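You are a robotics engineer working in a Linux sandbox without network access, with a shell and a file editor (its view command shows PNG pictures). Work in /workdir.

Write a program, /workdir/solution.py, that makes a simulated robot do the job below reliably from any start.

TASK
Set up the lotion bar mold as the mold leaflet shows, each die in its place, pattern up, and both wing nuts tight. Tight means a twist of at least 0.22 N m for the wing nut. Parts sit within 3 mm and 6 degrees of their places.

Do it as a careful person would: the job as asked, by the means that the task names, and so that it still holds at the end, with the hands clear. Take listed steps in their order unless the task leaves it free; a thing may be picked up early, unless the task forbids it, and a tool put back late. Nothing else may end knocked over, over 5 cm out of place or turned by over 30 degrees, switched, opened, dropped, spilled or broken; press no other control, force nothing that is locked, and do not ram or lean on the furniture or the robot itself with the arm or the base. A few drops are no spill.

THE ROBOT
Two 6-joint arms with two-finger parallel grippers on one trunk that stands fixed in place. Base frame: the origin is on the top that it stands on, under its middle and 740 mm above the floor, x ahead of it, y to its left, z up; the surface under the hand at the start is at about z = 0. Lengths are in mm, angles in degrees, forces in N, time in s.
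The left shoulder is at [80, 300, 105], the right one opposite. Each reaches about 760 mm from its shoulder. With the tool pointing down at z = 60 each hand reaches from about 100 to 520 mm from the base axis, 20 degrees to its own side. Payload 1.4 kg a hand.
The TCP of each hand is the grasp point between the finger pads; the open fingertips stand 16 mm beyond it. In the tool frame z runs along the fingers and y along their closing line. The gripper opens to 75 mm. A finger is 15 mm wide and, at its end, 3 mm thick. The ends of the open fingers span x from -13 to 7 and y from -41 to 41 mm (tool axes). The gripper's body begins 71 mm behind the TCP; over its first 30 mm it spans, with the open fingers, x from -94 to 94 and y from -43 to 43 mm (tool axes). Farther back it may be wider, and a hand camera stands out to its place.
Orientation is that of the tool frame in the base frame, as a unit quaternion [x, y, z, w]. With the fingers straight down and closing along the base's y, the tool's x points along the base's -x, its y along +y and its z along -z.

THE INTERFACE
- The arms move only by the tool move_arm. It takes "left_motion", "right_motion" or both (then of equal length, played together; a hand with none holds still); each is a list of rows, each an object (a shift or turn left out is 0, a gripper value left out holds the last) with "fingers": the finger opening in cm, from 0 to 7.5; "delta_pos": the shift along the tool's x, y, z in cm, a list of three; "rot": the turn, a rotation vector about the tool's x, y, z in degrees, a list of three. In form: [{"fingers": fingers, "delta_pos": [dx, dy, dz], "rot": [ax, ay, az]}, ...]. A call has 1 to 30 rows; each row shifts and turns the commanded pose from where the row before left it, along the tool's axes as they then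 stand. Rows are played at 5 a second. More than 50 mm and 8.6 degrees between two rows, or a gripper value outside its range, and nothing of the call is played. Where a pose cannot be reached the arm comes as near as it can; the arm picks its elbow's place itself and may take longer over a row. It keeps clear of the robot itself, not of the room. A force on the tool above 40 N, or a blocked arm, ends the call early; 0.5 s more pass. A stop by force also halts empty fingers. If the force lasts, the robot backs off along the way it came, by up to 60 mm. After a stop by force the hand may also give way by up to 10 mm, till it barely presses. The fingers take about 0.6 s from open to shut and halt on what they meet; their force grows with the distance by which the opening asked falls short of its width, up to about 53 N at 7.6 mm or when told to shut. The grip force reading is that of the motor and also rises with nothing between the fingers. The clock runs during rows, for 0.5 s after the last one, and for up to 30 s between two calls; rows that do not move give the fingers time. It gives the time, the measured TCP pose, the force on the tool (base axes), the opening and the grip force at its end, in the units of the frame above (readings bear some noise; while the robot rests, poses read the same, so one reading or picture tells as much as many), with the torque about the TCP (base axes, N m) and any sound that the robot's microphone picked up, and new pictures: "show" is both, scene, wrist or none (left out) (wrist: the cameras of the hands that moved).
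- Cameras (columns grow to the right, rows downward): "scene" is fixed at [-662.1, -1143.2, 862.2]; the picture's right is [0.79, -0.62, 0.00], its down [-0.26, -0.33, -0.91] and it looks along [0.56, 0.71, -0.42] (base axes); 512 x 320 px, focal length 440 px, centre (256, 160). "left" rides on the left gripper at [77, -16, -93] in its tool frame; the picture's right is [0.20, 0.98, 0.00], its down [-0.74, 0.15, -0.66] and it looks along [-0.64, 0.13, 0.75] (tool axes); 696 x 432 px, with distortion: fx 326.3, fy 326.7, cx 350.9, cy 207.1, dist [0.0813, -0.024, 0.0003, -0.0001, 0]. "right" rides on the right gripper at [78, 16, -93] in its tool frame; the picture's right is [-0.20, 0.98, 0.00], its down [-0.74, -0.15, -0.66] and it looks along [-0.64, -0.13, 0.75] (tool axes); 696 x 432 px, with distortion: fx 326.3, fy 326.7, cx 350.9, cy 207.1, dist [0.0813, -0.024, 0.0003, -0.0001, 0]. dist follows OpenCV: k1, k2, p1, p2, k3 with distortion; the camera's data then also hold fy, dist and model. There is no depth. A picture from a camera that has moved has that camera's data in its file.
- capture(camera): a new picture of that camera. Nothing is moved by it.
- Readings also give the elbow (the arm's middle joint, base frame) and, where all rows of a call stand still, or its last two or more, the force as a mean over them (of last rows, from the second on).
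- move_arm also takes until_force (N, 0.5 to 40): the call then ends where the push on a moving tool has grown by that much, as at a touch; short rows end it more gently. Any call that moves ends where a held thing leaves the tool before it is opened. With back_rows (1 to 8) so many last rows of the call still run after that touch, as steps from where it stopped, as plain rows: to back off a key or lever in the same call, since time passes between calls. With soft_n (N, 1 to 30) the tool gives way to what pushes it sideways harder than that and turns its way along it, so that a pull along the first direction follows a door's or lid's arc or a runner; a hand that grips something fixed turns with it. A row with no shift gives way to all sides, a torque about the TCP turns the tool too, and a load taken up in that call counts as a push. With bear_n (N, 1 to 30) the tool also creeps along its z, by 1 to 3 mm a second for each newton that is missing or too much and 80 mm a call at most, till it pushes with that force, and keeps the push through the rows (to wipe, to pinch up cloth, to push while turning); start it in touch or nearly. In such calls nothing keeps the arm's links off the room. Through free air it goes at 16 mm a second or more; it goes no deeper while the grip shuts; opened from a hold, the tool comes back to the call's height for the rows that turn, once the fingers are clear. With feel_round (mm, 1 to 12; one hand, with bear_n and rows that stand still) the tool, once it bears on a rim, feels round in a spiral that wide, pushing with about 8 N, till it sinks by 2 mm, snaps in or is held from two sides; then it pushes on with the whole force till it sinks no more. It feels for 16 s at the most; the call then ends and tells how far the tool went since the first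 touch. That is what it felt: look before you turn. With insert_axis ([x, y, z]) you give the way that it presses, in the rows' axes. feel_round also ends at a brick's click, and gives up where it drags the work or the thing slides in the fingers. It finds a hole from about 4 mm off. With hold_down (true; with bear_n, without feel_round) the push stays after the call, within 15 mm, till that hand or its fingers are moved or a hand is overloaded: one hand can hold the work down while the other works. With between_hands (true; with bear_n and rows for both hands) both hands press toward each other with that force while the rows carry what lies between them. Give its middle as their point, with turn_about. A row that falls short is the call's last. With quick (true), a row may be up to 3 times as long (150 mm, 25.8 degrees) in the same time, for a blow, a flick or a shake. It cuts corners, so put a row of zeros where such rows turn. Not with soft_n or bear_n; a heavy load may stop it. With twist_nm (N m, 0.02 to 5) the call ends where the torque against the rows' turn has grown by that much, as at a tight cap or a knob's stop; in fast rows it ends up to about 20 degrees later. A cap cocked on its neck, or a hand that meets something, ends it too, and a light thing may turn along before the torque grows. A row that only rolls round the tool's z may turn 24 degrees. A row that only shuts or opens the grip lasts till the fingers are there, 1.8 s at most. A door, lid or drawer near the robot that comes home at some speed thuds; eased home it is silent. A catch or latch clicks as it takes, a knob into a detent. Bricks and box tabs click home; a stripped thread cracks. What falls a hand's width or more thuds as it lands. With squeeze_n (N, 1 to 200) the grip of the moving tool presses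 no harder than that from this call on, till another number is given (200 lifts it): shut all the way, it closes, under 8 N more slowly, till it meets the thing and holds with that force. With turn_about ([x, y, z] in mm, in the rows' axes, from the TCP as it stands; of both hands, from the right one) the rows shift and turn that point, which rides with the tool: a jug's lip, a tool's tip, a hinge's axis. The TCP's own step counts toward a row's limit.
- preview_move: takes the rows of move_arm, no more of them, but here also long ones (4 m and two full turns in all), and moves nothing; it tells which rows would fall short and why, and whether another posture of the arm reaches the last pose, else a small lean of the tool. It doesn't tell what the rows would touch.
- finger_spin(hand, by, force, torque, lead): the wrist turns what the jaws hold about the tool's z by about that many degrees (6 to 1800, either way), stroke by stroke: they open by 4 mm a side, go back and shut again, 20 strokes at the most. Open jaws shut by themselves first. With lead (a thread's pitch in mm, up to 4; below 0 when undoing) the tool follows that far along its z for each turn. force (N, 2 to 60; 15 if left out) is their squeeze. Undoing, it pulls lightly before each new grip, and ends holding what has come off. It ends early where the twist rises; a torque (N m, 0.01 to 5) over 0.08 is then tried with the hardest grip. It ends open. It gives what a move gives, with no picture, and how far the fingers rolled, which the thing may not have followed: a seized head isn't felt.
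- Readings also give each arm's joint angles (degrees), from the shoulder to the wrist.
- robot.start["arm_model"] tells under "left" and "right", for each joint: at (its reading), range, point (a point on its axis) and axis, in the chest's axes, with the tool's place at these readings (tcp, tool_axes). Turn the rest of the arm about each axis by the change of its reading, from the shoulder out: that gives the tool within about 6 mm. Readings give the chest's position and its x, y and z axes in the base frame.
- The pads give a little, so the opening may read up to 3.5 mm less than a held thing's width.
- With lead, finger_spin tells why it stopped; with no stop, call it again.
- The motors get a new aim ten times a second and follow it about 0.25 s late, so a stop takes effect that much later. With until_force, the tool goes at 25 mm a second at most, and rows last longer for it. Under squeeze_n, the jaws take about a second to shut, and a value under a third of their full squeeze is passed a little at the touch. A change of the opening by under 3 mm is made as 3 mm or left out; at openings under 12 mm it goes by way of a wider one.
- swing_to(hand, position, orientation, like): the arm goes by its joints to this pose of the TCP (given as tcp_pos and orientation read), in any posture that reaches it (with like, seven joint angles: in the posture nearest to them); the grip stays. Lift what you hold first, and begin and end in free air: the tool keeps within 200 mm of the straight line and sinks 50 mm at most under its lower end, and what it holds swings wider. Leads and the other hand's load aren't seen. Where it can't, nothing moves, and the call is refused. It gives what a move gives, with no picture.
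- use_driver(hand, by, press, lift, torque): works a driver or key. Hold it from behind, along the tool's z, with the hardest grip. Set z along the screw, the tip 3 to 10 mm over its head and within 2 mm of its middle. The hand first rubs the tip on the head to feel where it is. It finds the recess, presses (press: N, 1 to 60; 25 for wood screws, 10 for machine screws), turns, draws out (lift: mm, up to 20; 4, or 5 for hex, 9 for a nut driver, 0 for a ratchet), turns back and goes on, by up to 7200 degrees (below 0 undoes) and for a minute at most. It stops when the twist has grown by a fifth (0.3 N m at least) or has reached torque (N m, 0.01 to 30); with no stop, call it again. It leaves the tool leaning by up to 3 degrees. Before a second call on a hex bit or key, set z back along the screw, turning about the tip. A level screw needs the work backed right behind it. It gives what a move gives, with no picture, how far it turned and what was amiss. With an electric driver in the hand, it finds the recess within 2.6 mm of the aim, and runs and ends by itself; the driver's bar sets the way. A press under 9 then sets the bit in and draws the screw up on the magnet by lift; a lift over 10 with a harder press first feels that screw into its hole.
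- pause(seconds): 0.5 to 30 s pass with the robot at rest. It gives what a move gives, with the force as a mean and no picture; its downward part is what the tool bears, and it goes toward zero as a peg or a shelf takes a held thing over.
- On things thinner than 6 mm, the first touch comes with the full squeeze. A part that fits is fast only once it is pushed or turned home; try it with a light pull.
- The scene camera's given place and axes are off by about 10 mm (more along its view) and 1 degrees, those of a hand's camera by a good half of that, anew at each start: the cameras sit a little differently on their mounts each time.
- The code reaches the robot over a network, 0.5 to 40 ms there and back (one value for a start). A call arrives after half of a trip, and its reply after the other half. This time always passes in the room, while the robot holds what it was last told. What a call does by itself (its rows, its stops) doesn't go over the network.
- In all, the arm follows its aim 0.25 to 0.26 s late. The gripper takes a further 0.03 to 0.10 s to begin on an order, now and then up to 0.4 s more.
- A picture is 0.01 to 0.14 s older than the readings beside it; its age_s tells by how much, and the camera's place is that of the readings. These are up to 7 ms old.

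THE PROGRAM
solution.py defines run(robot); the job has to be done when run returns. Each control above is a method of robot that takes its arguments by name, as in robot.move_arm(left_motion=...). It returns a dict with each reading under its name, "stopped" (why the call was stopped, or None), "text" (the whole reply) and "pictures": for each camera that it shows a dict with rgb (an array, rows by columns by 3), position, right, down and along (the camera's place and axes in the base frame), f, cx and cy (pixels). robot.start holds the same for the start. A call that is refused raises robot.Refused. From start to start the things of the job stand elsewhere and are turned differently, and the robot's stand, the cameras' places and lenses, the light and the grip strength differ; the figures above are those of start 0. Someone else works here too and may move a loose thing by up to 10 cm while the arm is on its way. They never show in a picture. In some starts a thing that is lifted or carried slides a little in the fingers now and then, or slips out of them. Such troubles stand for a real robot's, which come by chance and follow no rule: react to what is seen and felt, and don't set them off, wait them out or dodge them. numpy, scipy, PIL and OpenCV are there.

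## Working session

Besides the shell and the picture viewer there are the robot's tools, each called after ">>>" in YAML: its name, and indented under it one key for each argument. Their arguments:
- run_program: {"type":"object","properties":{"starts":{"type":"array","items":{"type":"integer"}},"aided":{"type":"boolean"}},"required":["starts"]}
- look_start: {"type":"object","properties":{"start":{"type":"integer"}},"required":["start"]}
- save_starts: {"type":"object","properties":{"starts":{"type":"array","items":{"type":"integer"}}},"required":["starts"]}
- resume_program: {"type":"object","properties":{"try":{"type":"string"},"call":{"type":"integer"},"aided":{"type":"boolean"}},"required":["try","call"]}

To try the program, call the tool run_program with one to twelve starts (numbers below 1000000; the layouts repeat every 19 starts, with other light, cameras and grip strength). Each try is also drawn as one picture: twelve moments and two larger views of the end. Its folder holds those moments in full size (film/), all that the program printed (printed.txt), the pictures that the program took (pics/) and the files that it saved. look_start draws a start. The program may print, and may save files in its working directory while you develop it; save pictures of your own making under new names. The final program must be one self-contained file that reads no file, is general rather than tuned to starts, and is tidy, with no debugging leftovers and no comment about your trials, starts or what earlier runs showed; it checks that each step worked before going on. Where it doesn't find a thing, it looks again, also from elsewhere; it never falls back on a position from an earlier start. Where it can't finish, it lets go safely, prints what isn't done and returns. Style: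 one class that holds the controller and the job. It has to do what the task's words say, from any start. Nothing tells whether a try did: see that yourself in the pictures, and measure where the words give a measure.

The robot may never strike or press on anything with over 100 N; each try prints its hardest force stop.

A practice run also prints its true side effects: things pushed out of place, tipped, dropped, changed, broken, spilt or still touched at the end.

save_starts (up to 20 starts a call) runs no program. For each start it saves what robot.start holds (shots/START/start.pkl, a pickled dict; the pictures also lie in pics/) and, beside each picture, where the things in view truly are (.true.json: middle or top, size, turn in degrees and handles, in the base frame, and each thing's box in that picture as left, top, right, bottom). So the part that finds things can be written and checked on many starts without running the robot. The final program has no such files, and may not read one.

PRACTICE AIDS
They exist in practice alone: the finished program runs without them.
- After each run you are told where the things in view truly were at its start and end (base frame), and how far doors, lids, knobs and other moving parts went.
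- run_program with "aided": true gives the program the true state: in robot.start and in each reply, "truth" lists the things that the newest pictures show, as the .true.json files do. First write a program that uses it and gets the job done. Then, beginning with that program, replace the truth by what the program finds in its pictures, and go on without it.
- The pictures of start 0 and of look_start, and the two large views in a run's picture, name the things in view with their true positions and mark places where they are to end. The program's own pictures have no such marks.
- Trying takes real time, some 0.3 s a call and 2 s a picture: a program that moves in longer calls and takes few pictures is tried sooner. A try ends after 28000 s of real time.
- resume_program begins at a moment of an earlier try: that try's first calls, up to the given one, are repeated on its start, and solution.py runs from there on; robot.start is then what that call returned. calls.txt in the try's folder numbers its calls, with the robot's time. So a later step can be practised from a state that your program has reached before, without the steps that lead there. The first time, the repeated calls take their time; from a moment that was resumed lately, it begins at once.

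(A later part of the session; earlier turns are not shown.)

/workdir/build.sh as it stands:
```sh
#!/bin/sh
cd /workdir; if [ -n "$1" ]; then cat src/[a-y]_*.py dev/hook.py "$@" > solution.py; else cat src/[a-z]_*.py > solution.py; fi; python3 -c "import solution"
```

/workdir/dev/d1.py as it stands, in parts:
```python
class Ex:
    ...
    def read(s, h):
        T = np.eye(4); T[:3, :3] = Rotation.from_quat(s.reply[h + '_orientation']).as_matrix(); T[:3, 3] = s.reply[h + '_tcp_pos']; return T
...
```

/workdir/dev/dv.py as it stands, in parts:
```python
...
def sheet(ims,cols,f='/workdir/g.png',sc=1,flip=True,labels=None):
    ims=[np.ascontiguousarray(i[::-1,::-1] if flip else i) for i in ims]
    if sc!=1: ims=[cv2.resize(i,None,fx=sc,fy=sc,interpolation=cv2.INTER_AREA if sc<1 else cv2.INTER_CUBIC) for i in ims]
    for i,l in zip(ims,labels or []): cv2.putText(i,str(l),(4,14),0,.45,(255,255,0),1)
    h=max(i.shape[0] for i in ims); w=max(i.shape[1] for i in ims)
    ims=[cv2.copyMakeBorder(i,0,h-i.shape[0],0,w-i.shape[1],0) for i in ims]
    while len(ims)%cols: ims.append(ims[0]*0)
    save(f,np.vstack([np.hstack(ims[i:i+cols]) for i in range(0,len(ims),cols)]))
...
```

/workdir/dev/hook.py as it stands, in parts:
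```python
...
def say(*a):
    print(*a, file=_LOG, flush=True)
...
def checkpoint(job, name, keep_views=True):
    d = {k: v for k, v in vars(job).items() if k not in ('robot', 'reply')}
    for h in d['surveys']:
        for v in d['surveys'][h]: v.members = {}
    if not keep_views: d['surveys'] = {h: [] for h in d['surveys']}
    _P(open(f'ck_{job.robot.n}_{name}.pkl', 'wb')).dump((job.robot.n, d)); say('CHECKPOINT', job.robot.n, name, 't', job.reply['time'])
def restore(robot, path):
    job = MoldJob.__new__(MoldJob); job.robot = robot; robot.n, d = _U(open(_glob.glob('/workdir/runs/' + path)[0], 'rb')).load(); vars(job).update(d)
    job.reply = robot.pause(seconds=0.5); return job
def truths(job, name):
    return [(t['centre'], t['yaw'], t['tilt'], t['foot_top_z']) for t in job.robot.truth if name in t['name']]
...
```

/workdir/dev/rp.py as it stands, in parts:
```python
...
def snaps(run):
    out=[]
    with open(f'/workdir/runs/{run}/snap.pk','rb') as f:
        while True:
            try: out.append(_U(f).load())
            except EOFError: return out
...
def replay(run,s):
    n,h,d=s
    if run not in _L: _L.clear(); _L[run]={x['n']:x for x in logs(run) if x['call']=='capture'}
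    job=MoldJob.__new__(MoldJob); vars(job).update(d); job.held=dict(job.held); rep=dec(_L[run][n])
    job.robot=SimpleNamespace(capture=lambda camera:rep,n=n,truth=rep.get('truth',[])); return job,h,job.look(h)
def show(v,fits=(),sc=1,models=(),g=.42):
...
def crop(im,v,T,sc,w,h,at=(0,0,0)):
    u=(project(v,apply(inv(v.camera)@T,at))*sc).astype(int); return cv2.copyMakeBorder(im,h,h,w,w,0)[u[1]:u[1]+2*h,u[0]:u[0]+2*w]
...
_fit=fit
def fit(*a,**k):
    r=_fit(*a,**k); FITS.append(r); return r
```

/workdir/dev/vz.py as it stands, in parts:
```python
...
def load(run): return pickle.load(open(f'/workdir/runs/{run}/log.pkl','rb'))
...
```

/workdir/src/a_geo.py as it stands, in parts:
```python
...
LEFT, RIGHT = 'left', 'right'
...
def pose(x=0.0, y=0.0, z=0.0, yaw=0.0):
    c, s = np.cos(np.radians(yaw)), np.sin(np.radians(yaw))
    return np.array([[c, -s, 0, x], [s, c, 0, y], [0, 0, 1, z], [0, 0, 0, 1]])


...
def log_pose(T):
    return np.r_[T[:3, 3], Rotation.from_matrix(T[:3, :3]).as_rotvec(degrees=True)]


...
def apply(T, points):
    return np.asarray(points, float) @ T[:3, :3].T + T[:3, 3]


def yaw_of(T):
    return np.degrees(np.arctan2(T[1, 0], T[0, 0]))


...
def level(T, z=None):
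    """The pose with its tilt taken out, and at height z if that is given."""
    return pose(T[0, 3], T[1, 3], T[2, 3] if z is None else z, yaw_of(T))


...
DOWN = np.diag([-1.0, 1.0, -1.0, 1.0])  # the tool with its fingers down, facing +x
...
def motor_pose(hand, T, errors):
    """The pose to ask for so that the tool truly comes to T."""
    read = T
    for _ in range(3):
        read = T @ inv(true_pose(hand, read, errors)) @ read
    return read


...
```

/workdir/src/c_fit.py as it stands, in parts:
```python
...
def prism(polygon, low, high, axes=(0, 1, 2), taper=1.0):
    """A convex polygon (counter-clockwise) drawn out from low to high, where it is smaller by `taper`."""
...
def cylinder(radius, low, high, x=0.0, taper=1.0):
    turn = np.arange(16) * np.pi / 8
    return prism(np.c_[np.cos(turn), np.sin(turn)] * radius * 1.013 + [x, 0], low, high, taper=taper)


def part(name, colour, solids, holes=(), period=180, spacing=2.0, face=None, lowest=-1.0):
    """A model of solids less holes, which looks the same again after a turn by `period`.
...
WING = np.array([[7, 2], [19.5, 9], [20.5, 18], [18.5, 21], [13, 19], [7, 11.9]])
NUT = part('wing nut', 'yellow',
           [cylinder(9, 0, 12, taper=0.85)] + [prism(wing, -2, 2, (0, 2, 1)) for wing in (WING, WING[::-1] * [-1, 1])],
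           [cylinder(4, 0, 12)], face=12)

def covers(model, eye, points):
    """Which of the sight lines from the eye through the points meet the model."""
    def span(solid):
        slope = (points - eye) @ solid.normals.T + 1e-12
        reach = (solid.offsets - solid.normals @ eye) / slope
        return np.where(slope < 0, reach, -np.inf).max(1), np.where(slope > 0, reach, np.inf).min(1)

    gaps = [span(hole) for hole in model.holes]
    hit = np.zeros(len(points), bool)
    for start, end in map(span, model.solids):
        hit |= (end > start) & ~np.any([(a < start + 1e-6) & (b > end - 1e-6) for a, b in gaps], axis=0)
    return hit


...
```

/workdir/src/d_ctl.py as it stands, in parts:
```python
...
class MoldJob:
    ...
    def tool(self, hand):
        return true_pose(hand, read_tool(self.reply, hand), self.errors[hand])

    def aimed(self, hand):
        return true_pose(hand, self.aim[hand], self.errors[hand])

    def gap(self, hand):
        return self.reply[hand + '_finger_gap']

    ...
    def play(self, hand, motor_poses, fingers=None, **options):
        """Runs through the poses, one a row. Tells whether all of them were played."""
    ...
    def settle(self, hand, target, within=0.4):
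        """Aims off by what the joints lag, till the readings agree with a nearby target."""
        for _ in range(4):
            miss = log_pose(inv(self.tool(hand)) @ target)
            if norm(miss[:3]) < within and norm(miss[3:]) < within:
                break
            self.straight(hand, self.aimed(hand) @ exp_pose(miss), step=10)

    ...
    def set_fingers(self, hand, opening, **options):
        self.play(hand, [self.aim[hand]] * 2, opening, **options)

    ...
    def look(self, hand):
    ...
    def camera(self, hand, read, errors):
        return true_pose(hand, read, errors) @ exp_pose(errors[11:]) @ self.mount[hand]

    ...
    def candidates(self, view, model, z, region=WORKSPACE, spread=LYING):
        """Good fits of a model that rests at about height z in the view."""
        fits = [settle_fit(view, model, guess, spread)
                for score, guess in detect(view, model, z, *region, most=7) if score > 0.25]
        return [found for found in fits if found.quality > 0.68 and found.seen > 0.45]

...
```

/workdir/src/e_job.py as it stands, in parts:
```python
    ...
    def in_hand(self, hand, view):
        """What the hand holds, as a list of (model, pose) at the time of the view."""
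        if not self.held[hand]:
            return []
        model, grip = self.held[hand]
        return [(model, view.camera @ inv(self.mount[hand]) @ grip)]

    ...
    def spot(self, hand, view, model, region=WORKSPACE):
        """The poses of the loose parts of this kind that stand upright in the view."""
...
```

View /workdir/start0/pics/000_left.png

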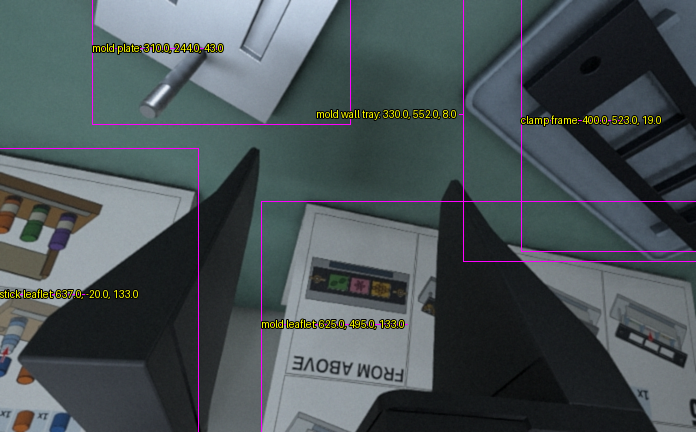

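```bash
cd /workdir; cat dev/dv.py; cat runs/023_start20/dev.txt | cut -c1-170 | tail -40; cat runs/025_start20/dev.txt | cut -c1-220 | tail -32
```

```text
import pickle,cv2,numpy as np,glob,sys
np.set_printoptions(suppress=True,linewidth=170,precision=2)
def logs(run):
    out=[]
    with open(f'/workdir/runs/{run}/log.pk','rb') as f:
        while True:
            try: out.append(pickle.load(f))
            except EOFError: return out
def dec(d):
    d=dict(d); d['pictures']={c:{**p,'rgb':cv2.imdecode(p['rgb'],1) if p['rgb'].ndim<3 else p['rgb']} for c,p in d['pictures'].items()}; return d
def save(f,im): cv2.imwrite(f,np.ascontiguousarray(im[:,:,::-1]))
def sheet(ims,cols,f='/workdir/g.png',sc=1,flip=True,labels=None):
    ims=[np.ascontiguousarray(i[::-1,::-1] if flip else i) for i in ims]
    if sc!=1: ims=[cv2.resize(i,None,fx=sc,fy=sc,interpolation=cv2.INTER_AREA if sc<1 else cv2.INTER_CUBIC) for i in ims]
    for i,l in zip(ims,labels or []): cv2.putText(i,str(l),(4,14),0,.45,(255,255,0),1)
    h=max(i.shape[0] for i in ims); w=max(i.shape[1] for i in ims)
    ims=[cv2.copyMakeBorder(i,0,h-i.shape[0],0,w-i.shape[1],0) for i in ims]
    while len(ims)%cols: ims.append(ims[0]*0)
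    save(f,np.vstack([np.hstack(ims[i:i+cols]) for i in range(0,len(ims),cols)]))
def runs(pre): return sorted((p.split('/')[-1] for p in glob.glob(f'/workdir/runs/{pre}_*')),key=lambda s:int(s.split('start')[1]))
   spot wing nut 0.76 0.81 [ 304.11 -166.      5.31] [ 304.11 -166.      5.32] 94.0
   spot wing nut 0.89 1.0 [294.51 -69.38   7.8 ] [294.5  -67.07   5.99] 93.8
   spot wing nut 0.79 1.0 [ 302.65 -168.16    9.  ] [ 302.79 -166.87    6.84] 94.4
at part n 512 pos [ 303.01 -166.5    22.57] lag [-0.35 -0.25  0.43 -0.08 -0.24 -0.15] F [-2.3 -2.  -0.3] M [0.   0.   0.01] gap 39.7 0.1 
gripped n 513 pos [ 303.21 -166.7    22.64] lag [-0.14 -0.43  0.36 -0.49 -0.02 -0.39] F [-0.8 -0.9  0.2] M [-0.01 -0.02 -0.01] gap 16.8 51.1 
   held 0.69 0.56 [ 0.68  0.01 -1.25 -0.04  0.49  0.26] 16.8
   held 0.78 0.56 [ 0.6   0.25 -0.79  0.13  0.08  0.08] 16.8
set down n 525 pos [109.83  62.4   18.74] lag [-1.08  0.76 -2.76  0.4  -0.23 -0.22] F [0.4 1.1 5.1] M [-0.01  0.05 -0.02] gap 16.8 51.5 
   spot wing nut 0.83 1.0 [115.65  62.86   3.57] [115.82  61.62   1.43] 83.4
at part n 534 pos [115.21  61.56  18.24] lag [-0.13 -0.59 -0.24 -0.2   0.17  0.35] F [-0.4  0.   1.6] M [ 0.03  0.02 -0.02] gap 40.0 0.1 
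gripped n 535 pos [115.02  61.46  17.93] lag [-0.26 -0.77  0.07 -0.11  0.24  0.51] F [0.1 0.7 1.9] M [-0.06  0.03 -0.01] gap 16.8 51.2 
   held 0.69 0.57 [-0.39 -0.23 -1.05 -0.1   0.74 -0.07] 16.8
CHECKPOINT 537 nut t 687.4
   held 0.67 0.56 [ 0.41 -0.03 -0.61 -0.05  0.21 -0.46] 16.8
   plate 1.0 0.12 [-0.21  0.37  0.13 -0.08 -0.03 -0.05]
  miss [ 0.07 -1.64 22.46  0.11 -0.36 -0.01]
   held 0.58 0.56 [ 0.27 -0.17 -0.5  -0.17 -0.2  -0.32] 16.8
   plate 1.0 0.11 [ 0.9   0.38 -0.02 -0.08  0.03  0.11]
  miss [ 0.88  0.07  4.59  0.31 -0.02  0.2 ]
   held 0.56 0.56 [ 0.28 -0.15 -0.45 -0.17 -0.16 -0.34] 16.8
   plate 1.0 0.09 [ 0.1  -0.4   0.02 -0.09 -0.    0.15]
[-0.44 -0.05  2.52  0.05  0.03  0.24]
CHECKPOINT 544 lined t 695.7
[-4.44 10.06 98.46 70.45 91.09 52.78]
hover [108.63   0.61  87.47] 179.5 F [1.2, -0.3, 0.1] M -0.01 gap 16.8  [([355.0, 292.0, 97.0], 54.0, 1, [87.0, 108.0])]
wound [108.18   0.35  86.74] -140.7 F [-3.9, 0.6, -1.7] M -0.04 gap 16.8  [([354.0, 292.0, 97.0], 94.0, 1, [86.0, 108.0])]
down [107.45   0.52  85.55] -140.6 F [-0.1, 0.1, 1.0] M -0.05 gap 16.8  [([353.0, 292.0, 95.0], 94.0, 1, [85.0, 106.0])]
down [107.84   0.66  85.06] -140.6 F [1.9, 1.0, 6.4] M 0.02 gap 16.8  [([353.0, 292.0, 95.0], 94.0, 1, [85.0, 106.0])]
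down [107.4    0.58  84.65] -140.5 F [0.5, 1.5, 9.8] M -0.01 gap 16.8  [([353.0, 292.0, 95.0], 94.0, 1, [85.0, 106.0])]
down [107.33   0.51  84.24] -140.6 F [-3.1, 1.8, 13.2] M 0.05 gap 16.8  [([353.0, 291.0, 95.0], 94.0, 2, [85.0, 106.0])]
turn [108.38   0.24  78.8 ] 159.6 F [-2.7, 0.4, -1.3] M 0.04 gap 16.8  [([356.0, 291.0, 89.0], 35.0, 1, [78.0, 100.0])]
turn [109.18   1.33  78.74] 99.5 F [0.0, 0.9, -0.6] M 0.02 gap 16.8  [([356.0, 290.0, 89.0], -26.0, 1, [78.0, 100.0])]
turn [110.89   0.75  78.14] 39.7 F [2.1, 0.8, 0.4] M 0.05 gap 16.8  [([355.0, 290.0, 88.0], -85.0, 1, [78.0, 99.0])]
pull [110.85   0.95  82.25] 39.7 F [-0.1, 1.0, -2.8] M 0.0 gap 16.8  [([355.0, 290.0, 92.0], -85.0, 1, [81.0, 103.0])]
back [110.92   0.85  80.85] 39.7 F [2.1, 0.5, 0.9] M 0.01 gap 16.8  [([355.0, 290.0, 91.0], -85.0, 1, [80.0, 102.0])]
rewound [109.16   1.06  79.46] -140.8 F [-1.9, -0.4, 0.1] M -0.07 gap 51.8  [([356.0, 291.0, 83.0], -85.0, 0, [72.0, 93.0])]
turned [110.78  -0.16  78.75] 39.7 F [5.6, -0.1, 0.8] M 0.05 gap 16.8  [([356.0, 291.0, 82.0], 96.0, 0, [72.0, 93.0])]
rewound [109.01  -0.27  79.36] -140.8 F [3.4, -0.5, 1.2] M -0.06 gap 51.8  [([356.0, 291.0, 82.0], 96.0, 0, [72.0, 93.0])]
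turned [111.04   0.74  78.34] 40.1 F [2.9, 1.3, -0.9] M 0.07 gap 16.8  [([356.0, 291.0, 82.0], -83.0, 0, [71.0, 92.0])]
rewound [108.67   0.2   78.44] -140.7 F [3.1, -0.3, 0.1] M -0.08 gap 51.8  [([356.0, 291.0, 82.0], -83.0, 0, [71.0, 92.0])]
turned [111.11   0.79  78.24] 39.9 F [1.4, -1.0, 0.3] M 0.07 gap 16.7  [([355.0, 291.0, 81.0], 99.0, 0, [71.0, 92.0])]
rewound [108.74   0.46  77.35] -140.8 F [0.4, -0.5, 0.2] M -0.08 gap 51.7  [([355.0, 291.0, 81.0], 99.0, 0, [71.0, 92.0])]
turned [111.41   0.71  76.54] 39.9 F [3.4, 1.1, 0.8] M 0.1 gap 16.7  [([355.0, 291.0, 81.0], -79.0, 0, [70.0, 91.0])]
rewound [109.62   0.08  76.56] -140.7 F [-1.8, -1.5, -0.9] M -0.04 gap 51.7  [([355.0, 291.0, 81.0], -79.0, 0, [70.0, 91.0])]
turned [111.07   0.83  76.14] 39.8 F [1.2, 1.6, 0.0] M 0.11 gap 16.6  [([355.0, 291.0, 80.0], 104.0, 0, [69.0, 90.0])]
CHECKPOINT 588 six t 744.8
```

```bash
cd /workdir; cat > dev/n1.py <<'E'
from rp import *
ims=[]
for run in ['023_start20','025_start20']:
    for s in snaps(run):
        job,h,v=replay(run,s)
        tr=[t for t in job.robot.truth if 'nut' in t['name']]
        print(run,s[0],h,job.held[h] is not None,job.gap(h),job.tool(h)[:3,3],[(t['centre'],t['yaw'],t['size']) for t in tr][:1])
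E
python3 dev/n1.py
```

```text
023_start20 506 right False 74.6 [ 299.63 -279.18  169.22] [([300.0, -70.0, 16.0], -85.0, [41.0, 18.0, 21.0])]
023_start20 509 right False 74.6 [ 303.82 -166.71   61.65] [([300.0, -70.0, 16.0], -85.0, [41.0, 18.0, 21.0])]
023_start20 515 right True 16.8 [ 303.36 -167.33   43.65] [([300.0, -70.0, 16.0], -85.0, [41.0, 18.0, 21.0])]
023_start20 519 right True 16.8 [109.93  60.    37.45] [([300.0, -70.0, 16.0], -85.0, [41.0, 18.0, 21.0])]
023_start20 532 left False 75.0 [110.54  60.27  56.29] [([300.0, -70.0, 16.0], -85.0, [41.0, 18.0, 21.0])]
023_start20 537 left True 16.8 [115.79  61.95  37.71] [([300.0, -70.0, 16.0], -85.0, [41.0, 18.0, 21.0])]
023_start20 540 left True 16.8 [351.47 288.87 123.43] [([300.0, -70.0, 16.0], -85.0, [41.0, 18.0, 21.0])]
023_start20 542 left True 16.8 [350.84 290.39 105.75] [([300.0, -70.0, 16.0], -85.0, [41.0, 18.0, 21.0])]
023_start20 544 left True 16.8 [349.88 289.7  104.05] [([300.0, -70.0, 16.0], -85.0, [41.0, 18.0, 21.0])]
025_start20 548 left True 16.8 [349.07 288.39 102.23] [([300.0, -70.0, 16.0], -85.0, [41.0, 18.0, 21.0])]
025_start20 550 left True 16.8 [349.18 288.79 101.73] [([300.0, -70.0, 16.0], -85.0, [41.0, 18.0, 21.0])]
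025_start20 552 left True 16.8 [348.99 288.38 101.32] [([300.0, -70.0, 16.0], -85.0, [41.0, 18.0, 21.0])]
025_start20 554 left True 16.8 [349.01 288.29 100.92] [([300.0, -70.0, 16.0], -85.0, [41.0, 18.0, 21.0])]
025_start20 556 left True 16.8 [349.82 288.99  95.48] [([300.0, -70.0, 16.0], -85.0, [41.0, 18.0, 21.0])]
025_start20 558 left True 16.8 [349.4  290.27  95.41] [([300.0, -70.0, 16.0], -85.0, [41.0, 18.0, 21.0])]
025_start20 560 left True 16.8 [350.85 291.32  94.81] [([300.0, -70.0, 16.0], -85.0, [41.0, 18.0, 21.0])]
025_start20 562 left True 16.8 [350.67 291.41  98.92] [([300.0, -70.0, 16.0], -85.0, [41.0, 18.0, 21.0])]
025_start20 566 left False 51.8 [349.61 290.1   96.13] [([300.0, -70.0, 16.0], -85.0, [41.0, 18.0, 21.0])]
025_start20 571 left False 51.8 [350.6  289.21  96.03] [([300.0, -70.0, 16.0], -85.0, [41.0, 18.0, 21.0])]
025_start20 576 left False 51.8 [350.02 289.2   95.11] [([300.0, -70.0, 16.0], -85.0, [41.0, 18.0, 21.0])]
025_start20 581 left False 51.7 [349.85 289.41  94.02] [([300.0, -70.0, 16.0], -85.0, [41.0, 18.0, 21.0])]
025_start20 586 left False 51.7 [350.66 289.9   93.24] [([300.0, -70.0, 16.0], -85.0, [41.0, 18.0, 21.0])]
```

```bash
cd /workdir; cat > dev/n1.py <<'E'
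from rp import *
import pickle
data=[];ims=[]
for run in ['023_start20','025_start20']:
    for s in snaps(run):
        job,h,v=replay(run,s); n=s[0]
        if job.held[h]: Ts=[job.in_hand(h,v)[0][1]]
        elif n<540: Ts=job.spot(h,v,NUT)
        else:
            t=job.tool(h); Ts=[pose(*apply(job.plate,[110,0,0])[:2],72-(n-566)/5*.62,yaw_of(t))]
        for T in Ts:
            f=fit(v,NUT,T,[3,3,2,1,1,8],[12,8,4,3,2,2]); data.append((n,v,f.pose,job.held[h] is not None)); print(n,round(f.quality,2),round(f.seen,2),f.pose[:3,3],yaw_of(f.pose))
            if n in(509,532,537,544,566,581): ims.append(crop(show(v,[f],3,g=.5),v,f.pose,3,190,190,(0,0,10)))
for d in data: d[1].members={}
pickle.dump(data,open('nutdata.pkl','wb'))
sheet(ims[:6],3)
E
rm -f g.png; python3 dev/n1.py 2>&1 | grep -v spot
```

```text
506 0.76 0.81 [ 303.88 -166.37    6.03] 93.85395675501438
509 0.88 1.0 [294.52 -68.53   7.16] 93.97836663858592
509 0.81 1.0 [ 302.65 -167.89    8.53] 94.31882909683685
515 0.72 0.56 [ 303.61 -167.17   27.64] 94.17067591353774
519 0.77 0.57 [109.95  58.88  22.39] 81.72226304094572
532 0.69 0.78 [292.2  -66.02   5.7 ] 96.72831065226976
532 0.82 1.0 [115.74  62.38   2.72] 83.57662007634818
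537 0.72 0.56 [115.04  61.99  21.19] 83.17548448843864
540 0.56 0.58 [351.7  288.41 108.55] -123.43019337864285
542 0.57 0.59 [350.99 290.33  90.28] -122.9685061767761
544 0.54 0.59 [350.29 289.24  88.12] -122.89937031261516
548 0.63 0.59 [350.2  288.53  87.55] -84.21696811108382
550 0.67 0.59 [350.13 288.85  87.04] -83.65039290785181
552 0.64 0.59 [350.18 288.22  86.62] -83.57655867827187
554 0.68 0.57 [350.06 288.39  86.18] -84.27380403385077
556 0.47 0.57 [350.85 289.97  79.13] -143.73115802778642
558 0.55 0.57 [350.3  290.53  79.11] 155.3393664503988
560 0.72 0.56 [350.52 291.85  79.59] 94.75999456999574
562 0.7 0.56 [350.27 291.99  83.24] 94.8769873033798
566 0.82 1.0 [352.44 289.28  74.44] -84.98961495072665
571 0.78 1.0 [352.39 289.51  73.51] -83.83895153042641
576 0.75 1.0 [352.13 290.02  72.94] -82.25047341827464
581 0.75 1.0 [352.08 289.45  72.38] -80.36799514069429
586 0.73 1.0 [352.08 290.53  71.56] -78.7602933658663
```

View /workdir/g.png

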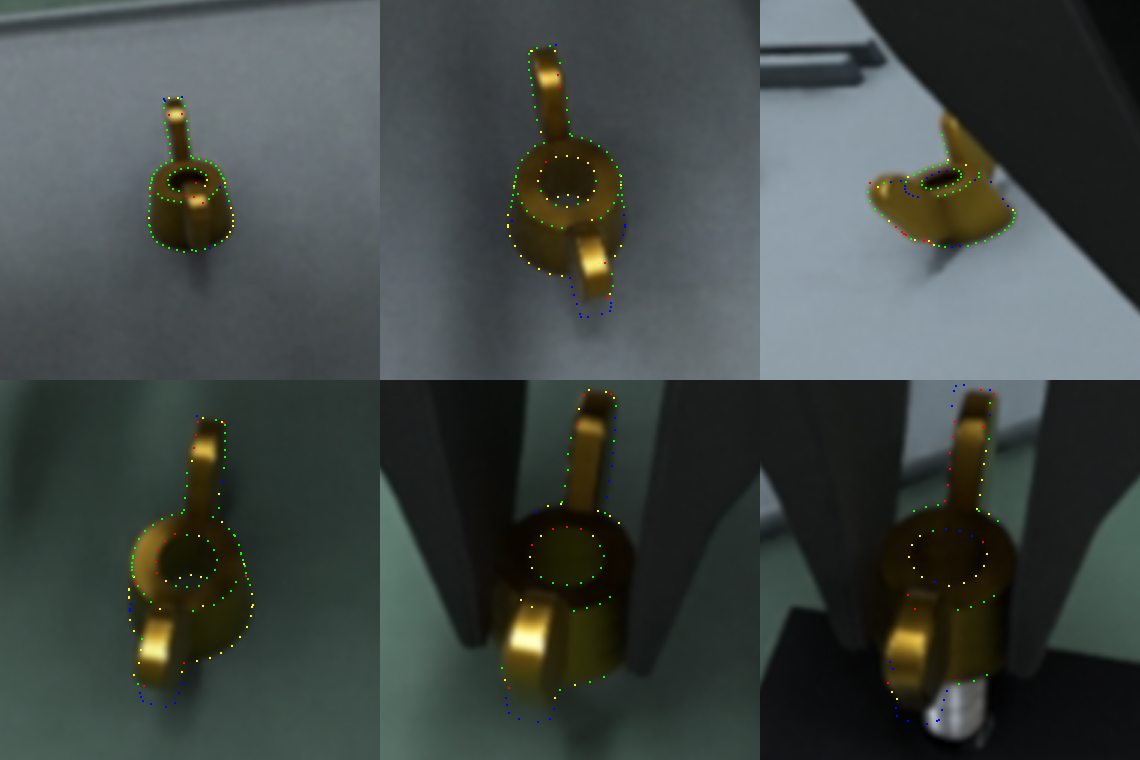

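```bash
cd /workdir; cat > dev/n2.py <<'E'
from rp import *
import pickle
data=pickle.load(open('nutdata.pkl','rb'))
ims=[]
for run in ['022_start20']:
    ss=snaps(run)
    for s in ss:
        if s[1]!='right' or 'right' not in s[2]['cast'] or s[2]['plate'] is None and s[0]<25: continue
        job,h,v=replay(run,s); n=s[0]
        if job.held[h]: continue
        for f in job.candidates(v,NUT,5):
            d=norm(f.pose[:3,3]-v.camera[:3,3])
            if d<260 and f.seen>.9:
                ray=apply(inv(f.pose),v.camera[:3,3]); ray/=norm(ray)
                if abs(ray[1])>.25:
                    data.append((n,v,f.pose,False)); print(n,round(f.quality,2),round(d),ray,f.pose[:3,3]); 
                    ims.append(crop(show(v,[],5,g=.5),v,f.pose,5,140,140,(0,0,10)))
        v.members={}
pickle.dump(data,open('nutdata2.pkl','wb'))
sheet(ims[:12],4)
E
rm -f g.png; python3 dev/n2.py 2>&1 | grep -v spot
```

```text
31 0.82 184 [0.39 0.29 0.87] [ 300.37 -167.23    6.93]
35 0.84 205 [-0.39  0.56  0.73] [289.25 -69.3    8.75]
35 0.81 194 [0.13 0.61 0.78] [ 298.63 -167.16    7.63]
```

View /workdir/g.png

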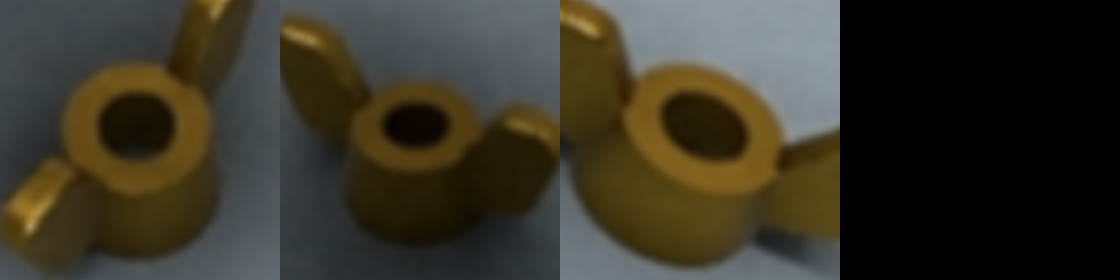

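```bash
cd /workdir; cat > dev/n3.py <<'E'
from rp import *
import pickle,time
data=pickle.load(open('nutdata2.pkl','rb'))
data=[list(d) for i,d in enumerate(data) if d[0] not in (548,550,552,542,562,576)]
def mk(p):
    r0,r1,h,rh,t=p[:5]; W=np.array(p[5:]).reshape(-1,2); W=np.vstack([[r0-2.5,W[0,1]],W[1:],[r1-.6,W[0,0]]])
    W=W[cv2.convexHull(W.astype(np.float32),returnPoints=False).ravel()]
    return part('wing nut','yellow',[cylinder(r0,0,h,taper=r1/r0)]+[prism(w,-t,t,(0,2,1)) for w in (W,W[::-1]*[-1,1])],[cylinder(rh,0,h)],face=h)
p=np.array([9,7.8,12,4.3,2, 11.5,2.5, 16,8, 20.3,14, 20.3,19, 17.5,21, 13,19.5],float)
def score(p,upd=False):
    m=mk(p); tot=0;qs=[]
    for d in data:
        f=_fit(d[1],m,d[2],[3,3,3,2,2,8],[4,3,2] if upd else [3,2]); 
        if upd: d[2]=f.pose
        _,s,e=f.dbg; tot+=np.mean((s>0)*np.exp(-e**2/2/.7**2))*(2 if d[0]<40 or d[0]==532 else 1); qs.append(f.quality)
    return (tot/len(data),np.array(qs)) if upd else tot/len(data)
print(score(p,True)); t0=time.time()
for step in (1,.6,.6,.3,.3,.15):
    best=score(p)
    for i in range(len(p)):
        k=step*(.4 if i<5 else 1)
        for sg in (1,-1):
            ok=False
            while True:
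                q=p.copy(); q[i]+=sg*k; s=score(q)
                if s>best+2e-4: p,best,ok=q,s,True
                else: break
            if ok: break
    print(step,p,score(p,True),time.time()-t0,flush=True)
for d in data: print(d[0],d[2][:3,3])
E
timeout 560 python3 dev/n3.py
```

```text
Traceback (most recent call last):
  File "/workdir/dev/n3.py", line 17, in <module>
    print(score(p,True)); t0=time.time()
          ~~~~~^^^^^^^^
  File "/workdir/dev/n3.py", line 13, in score
    f=_fit(d[1],m,d[2],[3,3,3,2,2,8],[4,3,2] if upd else [3,2]);
      ^^^^
NameError: name '_fit' is not defined. Did you mean: 'fit'?
```

```bash
cd /workdir; sed -i 's/^import pickle,time/import pickle,time\nfrom rp import _fit/' dev/n3.py; timeout 560 python3 dev/n3.py
```

```text
(np.float64(0.8286823698843341), array([0.83, 0.93, 0.86, 0.74, 0.81, 0.69, 0.89, 0.76, 0.65, 0.65, 0.77, 0.6 , 0.7 , 0.77, 0.82, 0.84, 0.83, 0.79, 0.87, 0.84, 0.84]))
1 [ 9.4  7.8 12.   4.3  2.  13.5  2.5 17.   7.  19.3 13.  20.3 19.  13.5 21.  12.  19.5] (np.float64(0.9241244760714977), array([0.94, 0.93, 0.88, 0.8 , 0.78, 0.83, 0.88, 0.73, 0.7 , 0.71, 0.75, 0.64, 0.74, 0.78, 0.88, 0.86, 0.87, 0.87, 0.9 , 0.98, 0.98])) 3.108959197998047
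0.6 [ 9.64  7.8  12.    4.3   1.76 12.9   2.5  17.    7.   19.3  13.   20.3  19.   14.1  21.   11.4  19.5 ] (np.float64(0.9377065270438758), array([0.94, 0.93, 0.89, 0.85, 0.84, 0.85, 0.89, 0.77, 0.75, 0.7 , 0.84, 0.72, 0.71, 0.82, 0.86, 0.86, 0.91, 0.88, 0.92, 0.96, 0.97])) 5.740750312805176
0.6 [ 9.4   7.8  12.    4.3   1.76 12.9   3.1  17.    7.   19.3  13.   20.3  19.   14.7  21.   11.4  19.5 ] (np.float64(0.9432695185721378), array([0.94, 0.92, 0.9 , 0.77, 0.81, 0.84, 0.88, 0.74, 0.73, 0.7 , 0.86, 0.73, 0.76, 0.81, 0.89, 0.89, 0.91, 0.89, 0.91, 0.96, 0.98])) 8.278684616088867
0.3 [ 9.52  7.8  12.    4.3   1.88 12.6   3.1  17.    7.   19.3  13.   20.3  19.   14.4  20.7  11.4  19.5 ] (np.float64(0.948595658760978), array([0.94, 0.92, 0.89, 0.84, 0.79, 0.86, 0.88, 0.74, 0.76, 0.7 , 0.84, 0.66, 0.73, 0.77, 0.87, 0.87, 0.91, 0.87, 0.93, 0.96, 1.  ])) 10.96316647529602
0.3 [ 9.52  7.8  12.    4.3   1.88 12.9   3.1  17.    7.   19.3  13.   20.3  19.3  14.7  20.7  11.4  19.5 ] (np.float64(0.9446091154203134), array([0.95, 0.93, 0.86, 0.79, 0.84, 0.84, 0.88, 0.76, 0.77, 0.68, 0.81, 0.68, 0.75, 0.82, 0.87, 0.87, 0.9 , 0.88, 0.92, 0.97, 1.  ])) 13.384834051132202
0.15 [ 9.52  7.8  12.    4.36  1.88 12.9   3.1  17.    7.   19.3  13.   20.3  19.3  14.55 20.7  11.4  19.5 ] (np.float64(0.9512829250326327), array([0.94, 0.92, 0.86, 0.81, 0.82, 0.84, 0.87, 0.79, 0.75, 0.7 , 0.83, 0.7 , 0.78, 0.82, 0.87, 0.86, 0.89, 0.9 , 0.94, 0.97, 1.  ])) 16.24765706062317
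506 [ 302.53 -167.5     8.34]
509 [294.51 -67.11   6.19]
509 [ 302.8  -166.65    6.19]
515 [ 303.7  -166.66   27.05]
519 [110.4   59.59  21.73]
532 [293.11 -66.69   5.24]
532 [115.96  61.13   0.5 ]
537 [115.26  61.2   20.4 ]
540 [351.89 290.06 106.82]
544 [350.07 290.52  87.02]
554 [349.27 289.62  84.69]
556 [350.97 290.8   78.83]
558 [351.13 290.96  78.64]
560 [350.88 290.59  78.29]
566 [351.93 290.83  72.48]
571 [351.9  291.    71.82]
581 [351.59 291.05  70.43]
586 [351.56 291.75  70.06]
31 [ 301.47 -168.56    4.21]
35 [290.34 -68.47   7.37]
35 [ 298.74 -167.23    7.38]
```

```bash
cd /workdir; python3 - <<'E'
s=open('dev/n3.py').read()
a=s.index('for step in'); b=s.index('for d in data: print')
s=s[:a]+'''rng=np.random.default_rng(0); p=np.array([9.5,7.8,12,4.3,1.9,12.5,3,17,7.5,20,13,20.3,18.5,17.5,21,12.5,19.5]); sig=np.r_[[.25]*5,[.9]*12]; score(p,True)
for g in range(40):
    Q=p+sig*rng.normal(size=(50,len(p))); S=np.array([score(q) for q in Q]); top=Q[np.argsort(-S)[:10]]
    sig=.8*sig+.2*np.sqrt(((top-p)**2).mean(0)); p=top.mean(0); r=score(p,True)
    if g%8==7: print(p,r[0],flush=True)
print(r[1]); m=mk(p); ims=[]
for d in data:
    if d[0] in (35,532,537,544,556,566,581): f=_fit(d[1],m,d[2],[3,3,3,2,2,8],[3,2]); ims.append(crop(show(d[1],[f],3,g=.5),d[1],f.pose,3,130,170,(0,0,10)))
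sheet(ims[:8],4)
'''+s[b:]
open('dev/n3.py','w').write(s)
E
rm -f g.png; timeout 560 python3 dev/n3.py
```

```text
(np.float64(0.8286823698843341), array([0.83, 0.93, 0.86, 0.74, 0.81, 0.69, 0.89, 0.76, 0.65, 0.65, 0.77, 0.6 , 0.7 , 0.77, 0.82, 0.84, 0.83, 0.79, 0.87, 0.84, 0.84]))
[ 9.34  7.8  12.05  4.27  1.74 14.07  1.7  16.98  7.14 18.47 12.79 20.59 18.09 18.54 20.26 12.09 19.82] 0.9327781873076358
[ 9.41  7.76 11.95  4.35  1.73 12.07  1.06 17.06  7.01 18.52 12.86 21.03 18.11 17.48 20.45 11.39 19.45] 0.9335984178322982
[ 9.52  7.74 11.95  4.31  1.75 12.33  1.24 16.71  6.57 17.6  13.49 20.95 17.96 17.93 20.56 11.9  20.13] 0.9371010314326161
[ 9.34  7.66 12.02  4.23  1.74 12.48  2.59 16.66  6.68 16.57 12.96 20.47 18.02 18.11 20.32 11.55 20.03] 0.9422259105760444
[ 9.34  7.64 12.11  4.27  1.76 12.26  2.14 16.49  6.6  17.05 12.9  20.35 17.95 18.61 20.22 11.72 20.51] 0.9582916998097116
[0.93 0.93 0.88 0.81 0.82 0.85 0.88 0.76 0.75 0.78 0.84 0.73 0.75 0.84 0.89 0.88 0.9  0.87 0.94 0.99 1.  ]
506 [ 301.2  -169.13   12.13]
509 [294.48 -69.27   7.79]
509 [ 302.62 -168.1     9.03]
515 [ 303.48 -167.58   28.31]
519 [110.14  59.2   22.06]
532 [293.13 -66.86   5.11]
532 [115.76  62.43   2.98]
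537 [115.44  62.43  21.96]
540 [351.69 289.4  107.82]
544 [350.08 289.92  87.92]
554 [349.61 288.9   85.82]
556 [350.84 290.47  79.56]
558 [351.55 290.61  78.72]
560 [350.62 291.32  79.37]
566 [352.14 289.84  74.01]
571 [352.17 290.05  73.31]
581 [351.88 289.97  72.01]
586 [351.81 290.73  71.54]
31 [ 300.35 -167.3     7.21]
35 [288.7  -69.64   9.52]
35 [ 297.32 -167.04    9.18]
```

View /workdir/g.png

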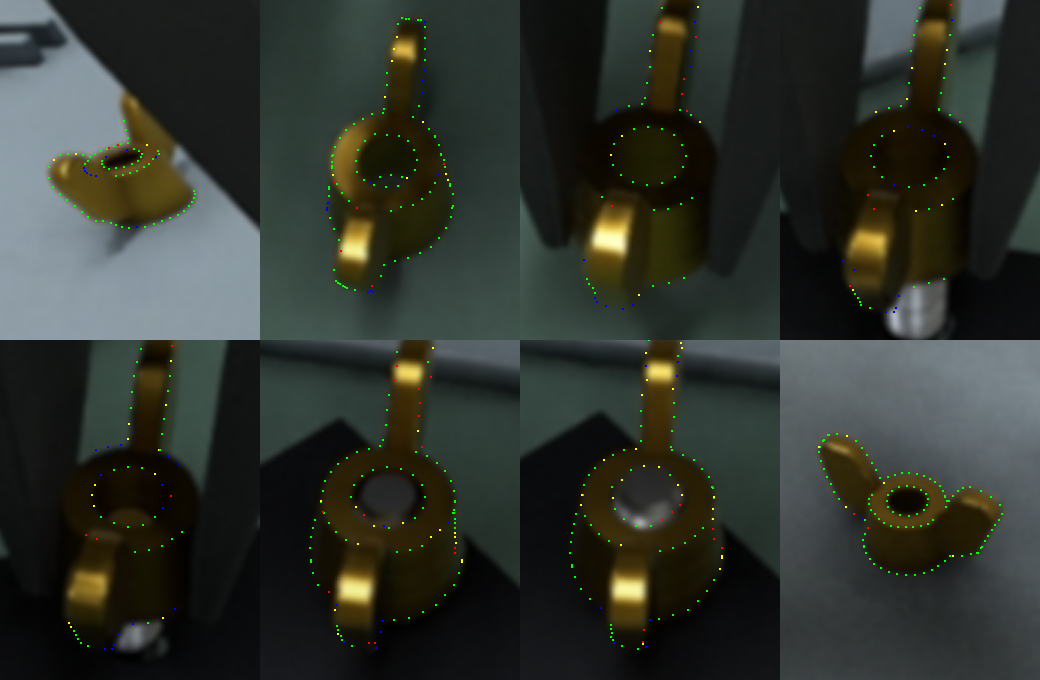

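```bash
cd /workdir; python3 - <<'E'
s=open('src/c_fit.py').read()
a=s.index('WING = '); b=s.index('def covers')
s=s[:a]+'''WING = np.array([[7, 2.5], [17, 7], [20.5, 18.5], [18, 20.6], [12, 20.3], [7.2, 12.4]])
NUT = part('wing nut', 'yellow',
           [cylinder(9.55, 0, 12.1, taper=0.82)] + [prism(wing, -1.85, 1.85, (0, 2, 1)) for wing in (WING, WING[::-1] * [-1, 1])],
           [cylinder(4.35, 0, 12.1)], face=12.1)


'''+s[b:]
open('src/c_fit.py','w').write(s)
E
cat > dev/n4.py <<'E'
from rp import *
import pickle
for d in pickle.load(open('nutdata2.pkl','rb')):
    f=fit(d[1],NUT,d[2],[3,3,3,1,1,8],[4,3,2,2]); print(d[0],round(f.quality,2),f.pose[:3,3],end=' | ')
E
python3 dev/n4.py
cat > dev/x2.py <<'E'
@guarded
def run(robot):
    job = restore(robot, '025_start20/ck_588_six.pkl'); h = LEFT
    nut = lambda: [t for t in truths(job, 'nut') if t[0][2] > 40]
    def rolls(A, angles, dz=0): return [motor_pose(h, A @ pose(z=dz * (k + 1) / len(angles), yaw=a), job.errors[h]) for k, a in enumerate(angles)]
    def st(note):
        r = job.reply; T = inv(job.plate) @ job.tool(h); say(note, robot.n, T[:3, 3], round(yaw_of(T), 1), 'F', r['left_contact_force'], 'M', r['left_ft_torque'][2], 'gap', job.gap(h), r['stopped'] or '')
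    N = level(job.tool(h), 69); N[:2, 3] = apply(job.plate, [110, 0, 0])[:2]
    for k in range(9):
        B = job.aimed(h); job.set_fingers(h, 52)
        job.play(h, rolls(B, np.linspace(0, -180, 9)[1:]), quick=True)
        v = job.look(h); N = level(job.tool(h), N[2, 3]) @ pose(yaw=180); N[:2, 3] = apply(job.plate, [110, 0, 0])[:2]
        f = fit(v, NUT, N, [3, 3, 2, .7, .7, 15], [16, 12, 8, 4, 3, 2, 2]); N = level(f.pose)
        say('nut', f.quality, (inv(job.plate) @ f.pose)[:3, 3], log_pose(inv(job.tool(h)) @ N @ pose(z=19.5) @ DOWN), nut())
        job.settle(h, N @ pose(z=19.5) @ DOWN, 0.7); job.set_fingers(h, 0); st('gripped')
        if N[2, 3] > 66.9:
            job.play(h, rolls(job.aimed(h), np.linspace(0, 180, 9)[1:], 0.625), twist_nm=0.25); st('turned')
            continue
        checkpoint(job, f'near{k}', False)
        for i in range(18):
            job.play(h, rolls(job.aimed(h), [5, 10], 0.035)); st('step')
            if abs(job.reply['left_ft_torque'][2]) > 0.5: break
        else: continue
        break
    job.set_fingers(h, 52); job.look(h); say(nut(), [t for t in job.robot.truth if 'nut' in t['name']])
E
./build.sh dev/x2.py
```

```text
506 0.91 [ 302.93 -167.31    7.82] | 509 0.93 [294.56 -67.35   6.24] | 509 0.88 [ 302.82 -166.8     6.61] | 515 0.79 [ 303.65 -167.03   27.7 ] | 519 0.79 [110.3   59.56  21.63] | 532 0.83 [292.84 -66.6    5.37] | 532 0.87 [115.97  61.3    0.81] | 537 0.78 [115.15  61.77  21.25] | 540 0.73 [352.16 289.51 107.45] | 542 0.81 [351.2  291.23  89.39] | 544 0.73 [350.53 290.15  87.3 ] | 548 0.76 [349.77 289.37  86.55] | 550 0.83 [349.68 289.76  85.98] | 552 0.79 [349.78 289.08  85.62] | 554 0.78 [349.66 289.15  85.3 ] | 556 0.7 [350.62 289.75  80.  ] | 558 0.79 [349.9  290.75  79.87] | 560 0.79 [350.52 291.67  79.55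] | 562 0.75 [350.38 291.91  83.36] | 566 0.85 [351.93 290.82  72.4 ] | 571 0.88 [351.91 290.93  71.8 ] | 576 0.85 [351.54 291.57  70.95] | 581 0.89 [351.6  291.02  70.41] | 586 0.87 [351.54 291.76  70.05] | 31 0.93 [ 301.03 -167.88    5.4 ] | 35 0.95 [290.08 -68.66   7.74] | 35 0.99 [ 298.75 -167.17    7.41] | 
```

>>> resume_program:
  try: "025_start20"
  call: 588
  aided: true

```text
start 20: the program ran to its end; ended at 869 s after 120 calls; force stops 0; side effects: none; picture: runs/026_start20/film.png
truly, at the start (base frame, mm): mold plate middle [293.0, 201.0, 43.0], turned 55.0 degrees; honeycomb die middle [230.0, -126.0, 12.0], turned -85.0 degrees; flower die middle [238.0, -213.0, 12.0], turned -85.0 degrees; leaf die middle [222.0, -38.0, 12.0], turned -85.0 degrees; grooved side wall middle [290.0, 531.0, 28.0], turned -86.0 degrees; grooved side wall middle [360.0, 536.0, 28.0], turned -86.0 degrees; divider middle [380.0, -13.0, 25.0], turned -85.0 degrees; divider middle [386.0, -78.0, 25.0], turned -85.0 degrees; divider middle [392.0, -144.0, 25.0], turned -85.0 degrees; divider middle [398.0, -210.0, 25.0], turned -85.0 degrees; clamp frame middle [450.0, 543.0, 19.0], turned -86.0 degrees; wing nut middle [300.0, -69.0, 16.0], turned -85.0 degrees; wing nut middle [309.0, -169.0, 16.0], turned -85.0 degrees; mold die tray middle [309.0, -118.0, 7.0], turned -85.0 degrees; mold leaflet middle [637.0, 430.0, 133.0], turned -90.0 degrees; mold wall tray middle [375.0, 537.0, 8.0], turned -86.0 degrees
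truly, at the end (base frame, mm): mold plate middle [293.0, 201.0, 43.0], turned 55.0 degrees; honeycomb die middle [261.0, 155.0, 24.0], turned -126.0 degrees; flower die middle [293.0, 201.0, 24.0], turned 54.0 degrees; leaf die middle [326.0, 246.0, 24.0], turned 54.0 degrees; grooved side wall middle [312.0, 187.0, 34.0], turned 55.0 degrees; grooved side wall middle [274.0, 214.0, 34.0], turned -125.0 degrees; divider middle [310.0, 223.0, 37.0], turned 54.0 degrees; divider middle [277.0, 178.0, 37.0], turned 54.0 degrees; divider middle [342.0, 269.0, 37.0], turned 55.0 degrees; clamp frame middle [294.0, 201.0, 69.0], turned -125.0 degrees; wing nut middle [300.0, -70.0, 16.0], turned -85.0 degrees; wing nut middle [357.0, 290.0, 75.0], turned 59.0 degrees; mold die tray middle [309.0, -119.0, 7.0], turned -85.0 degrees; mold wall tray middle [375.0, 537.0, 8.0], turned -86.0 degrees; mold leaflet middle [637.0, 430.0, 133.0], turned -90.0 degrees; stick leaflet middle [637.0, -20.0, 133.0], turned -90.0 degrees
```

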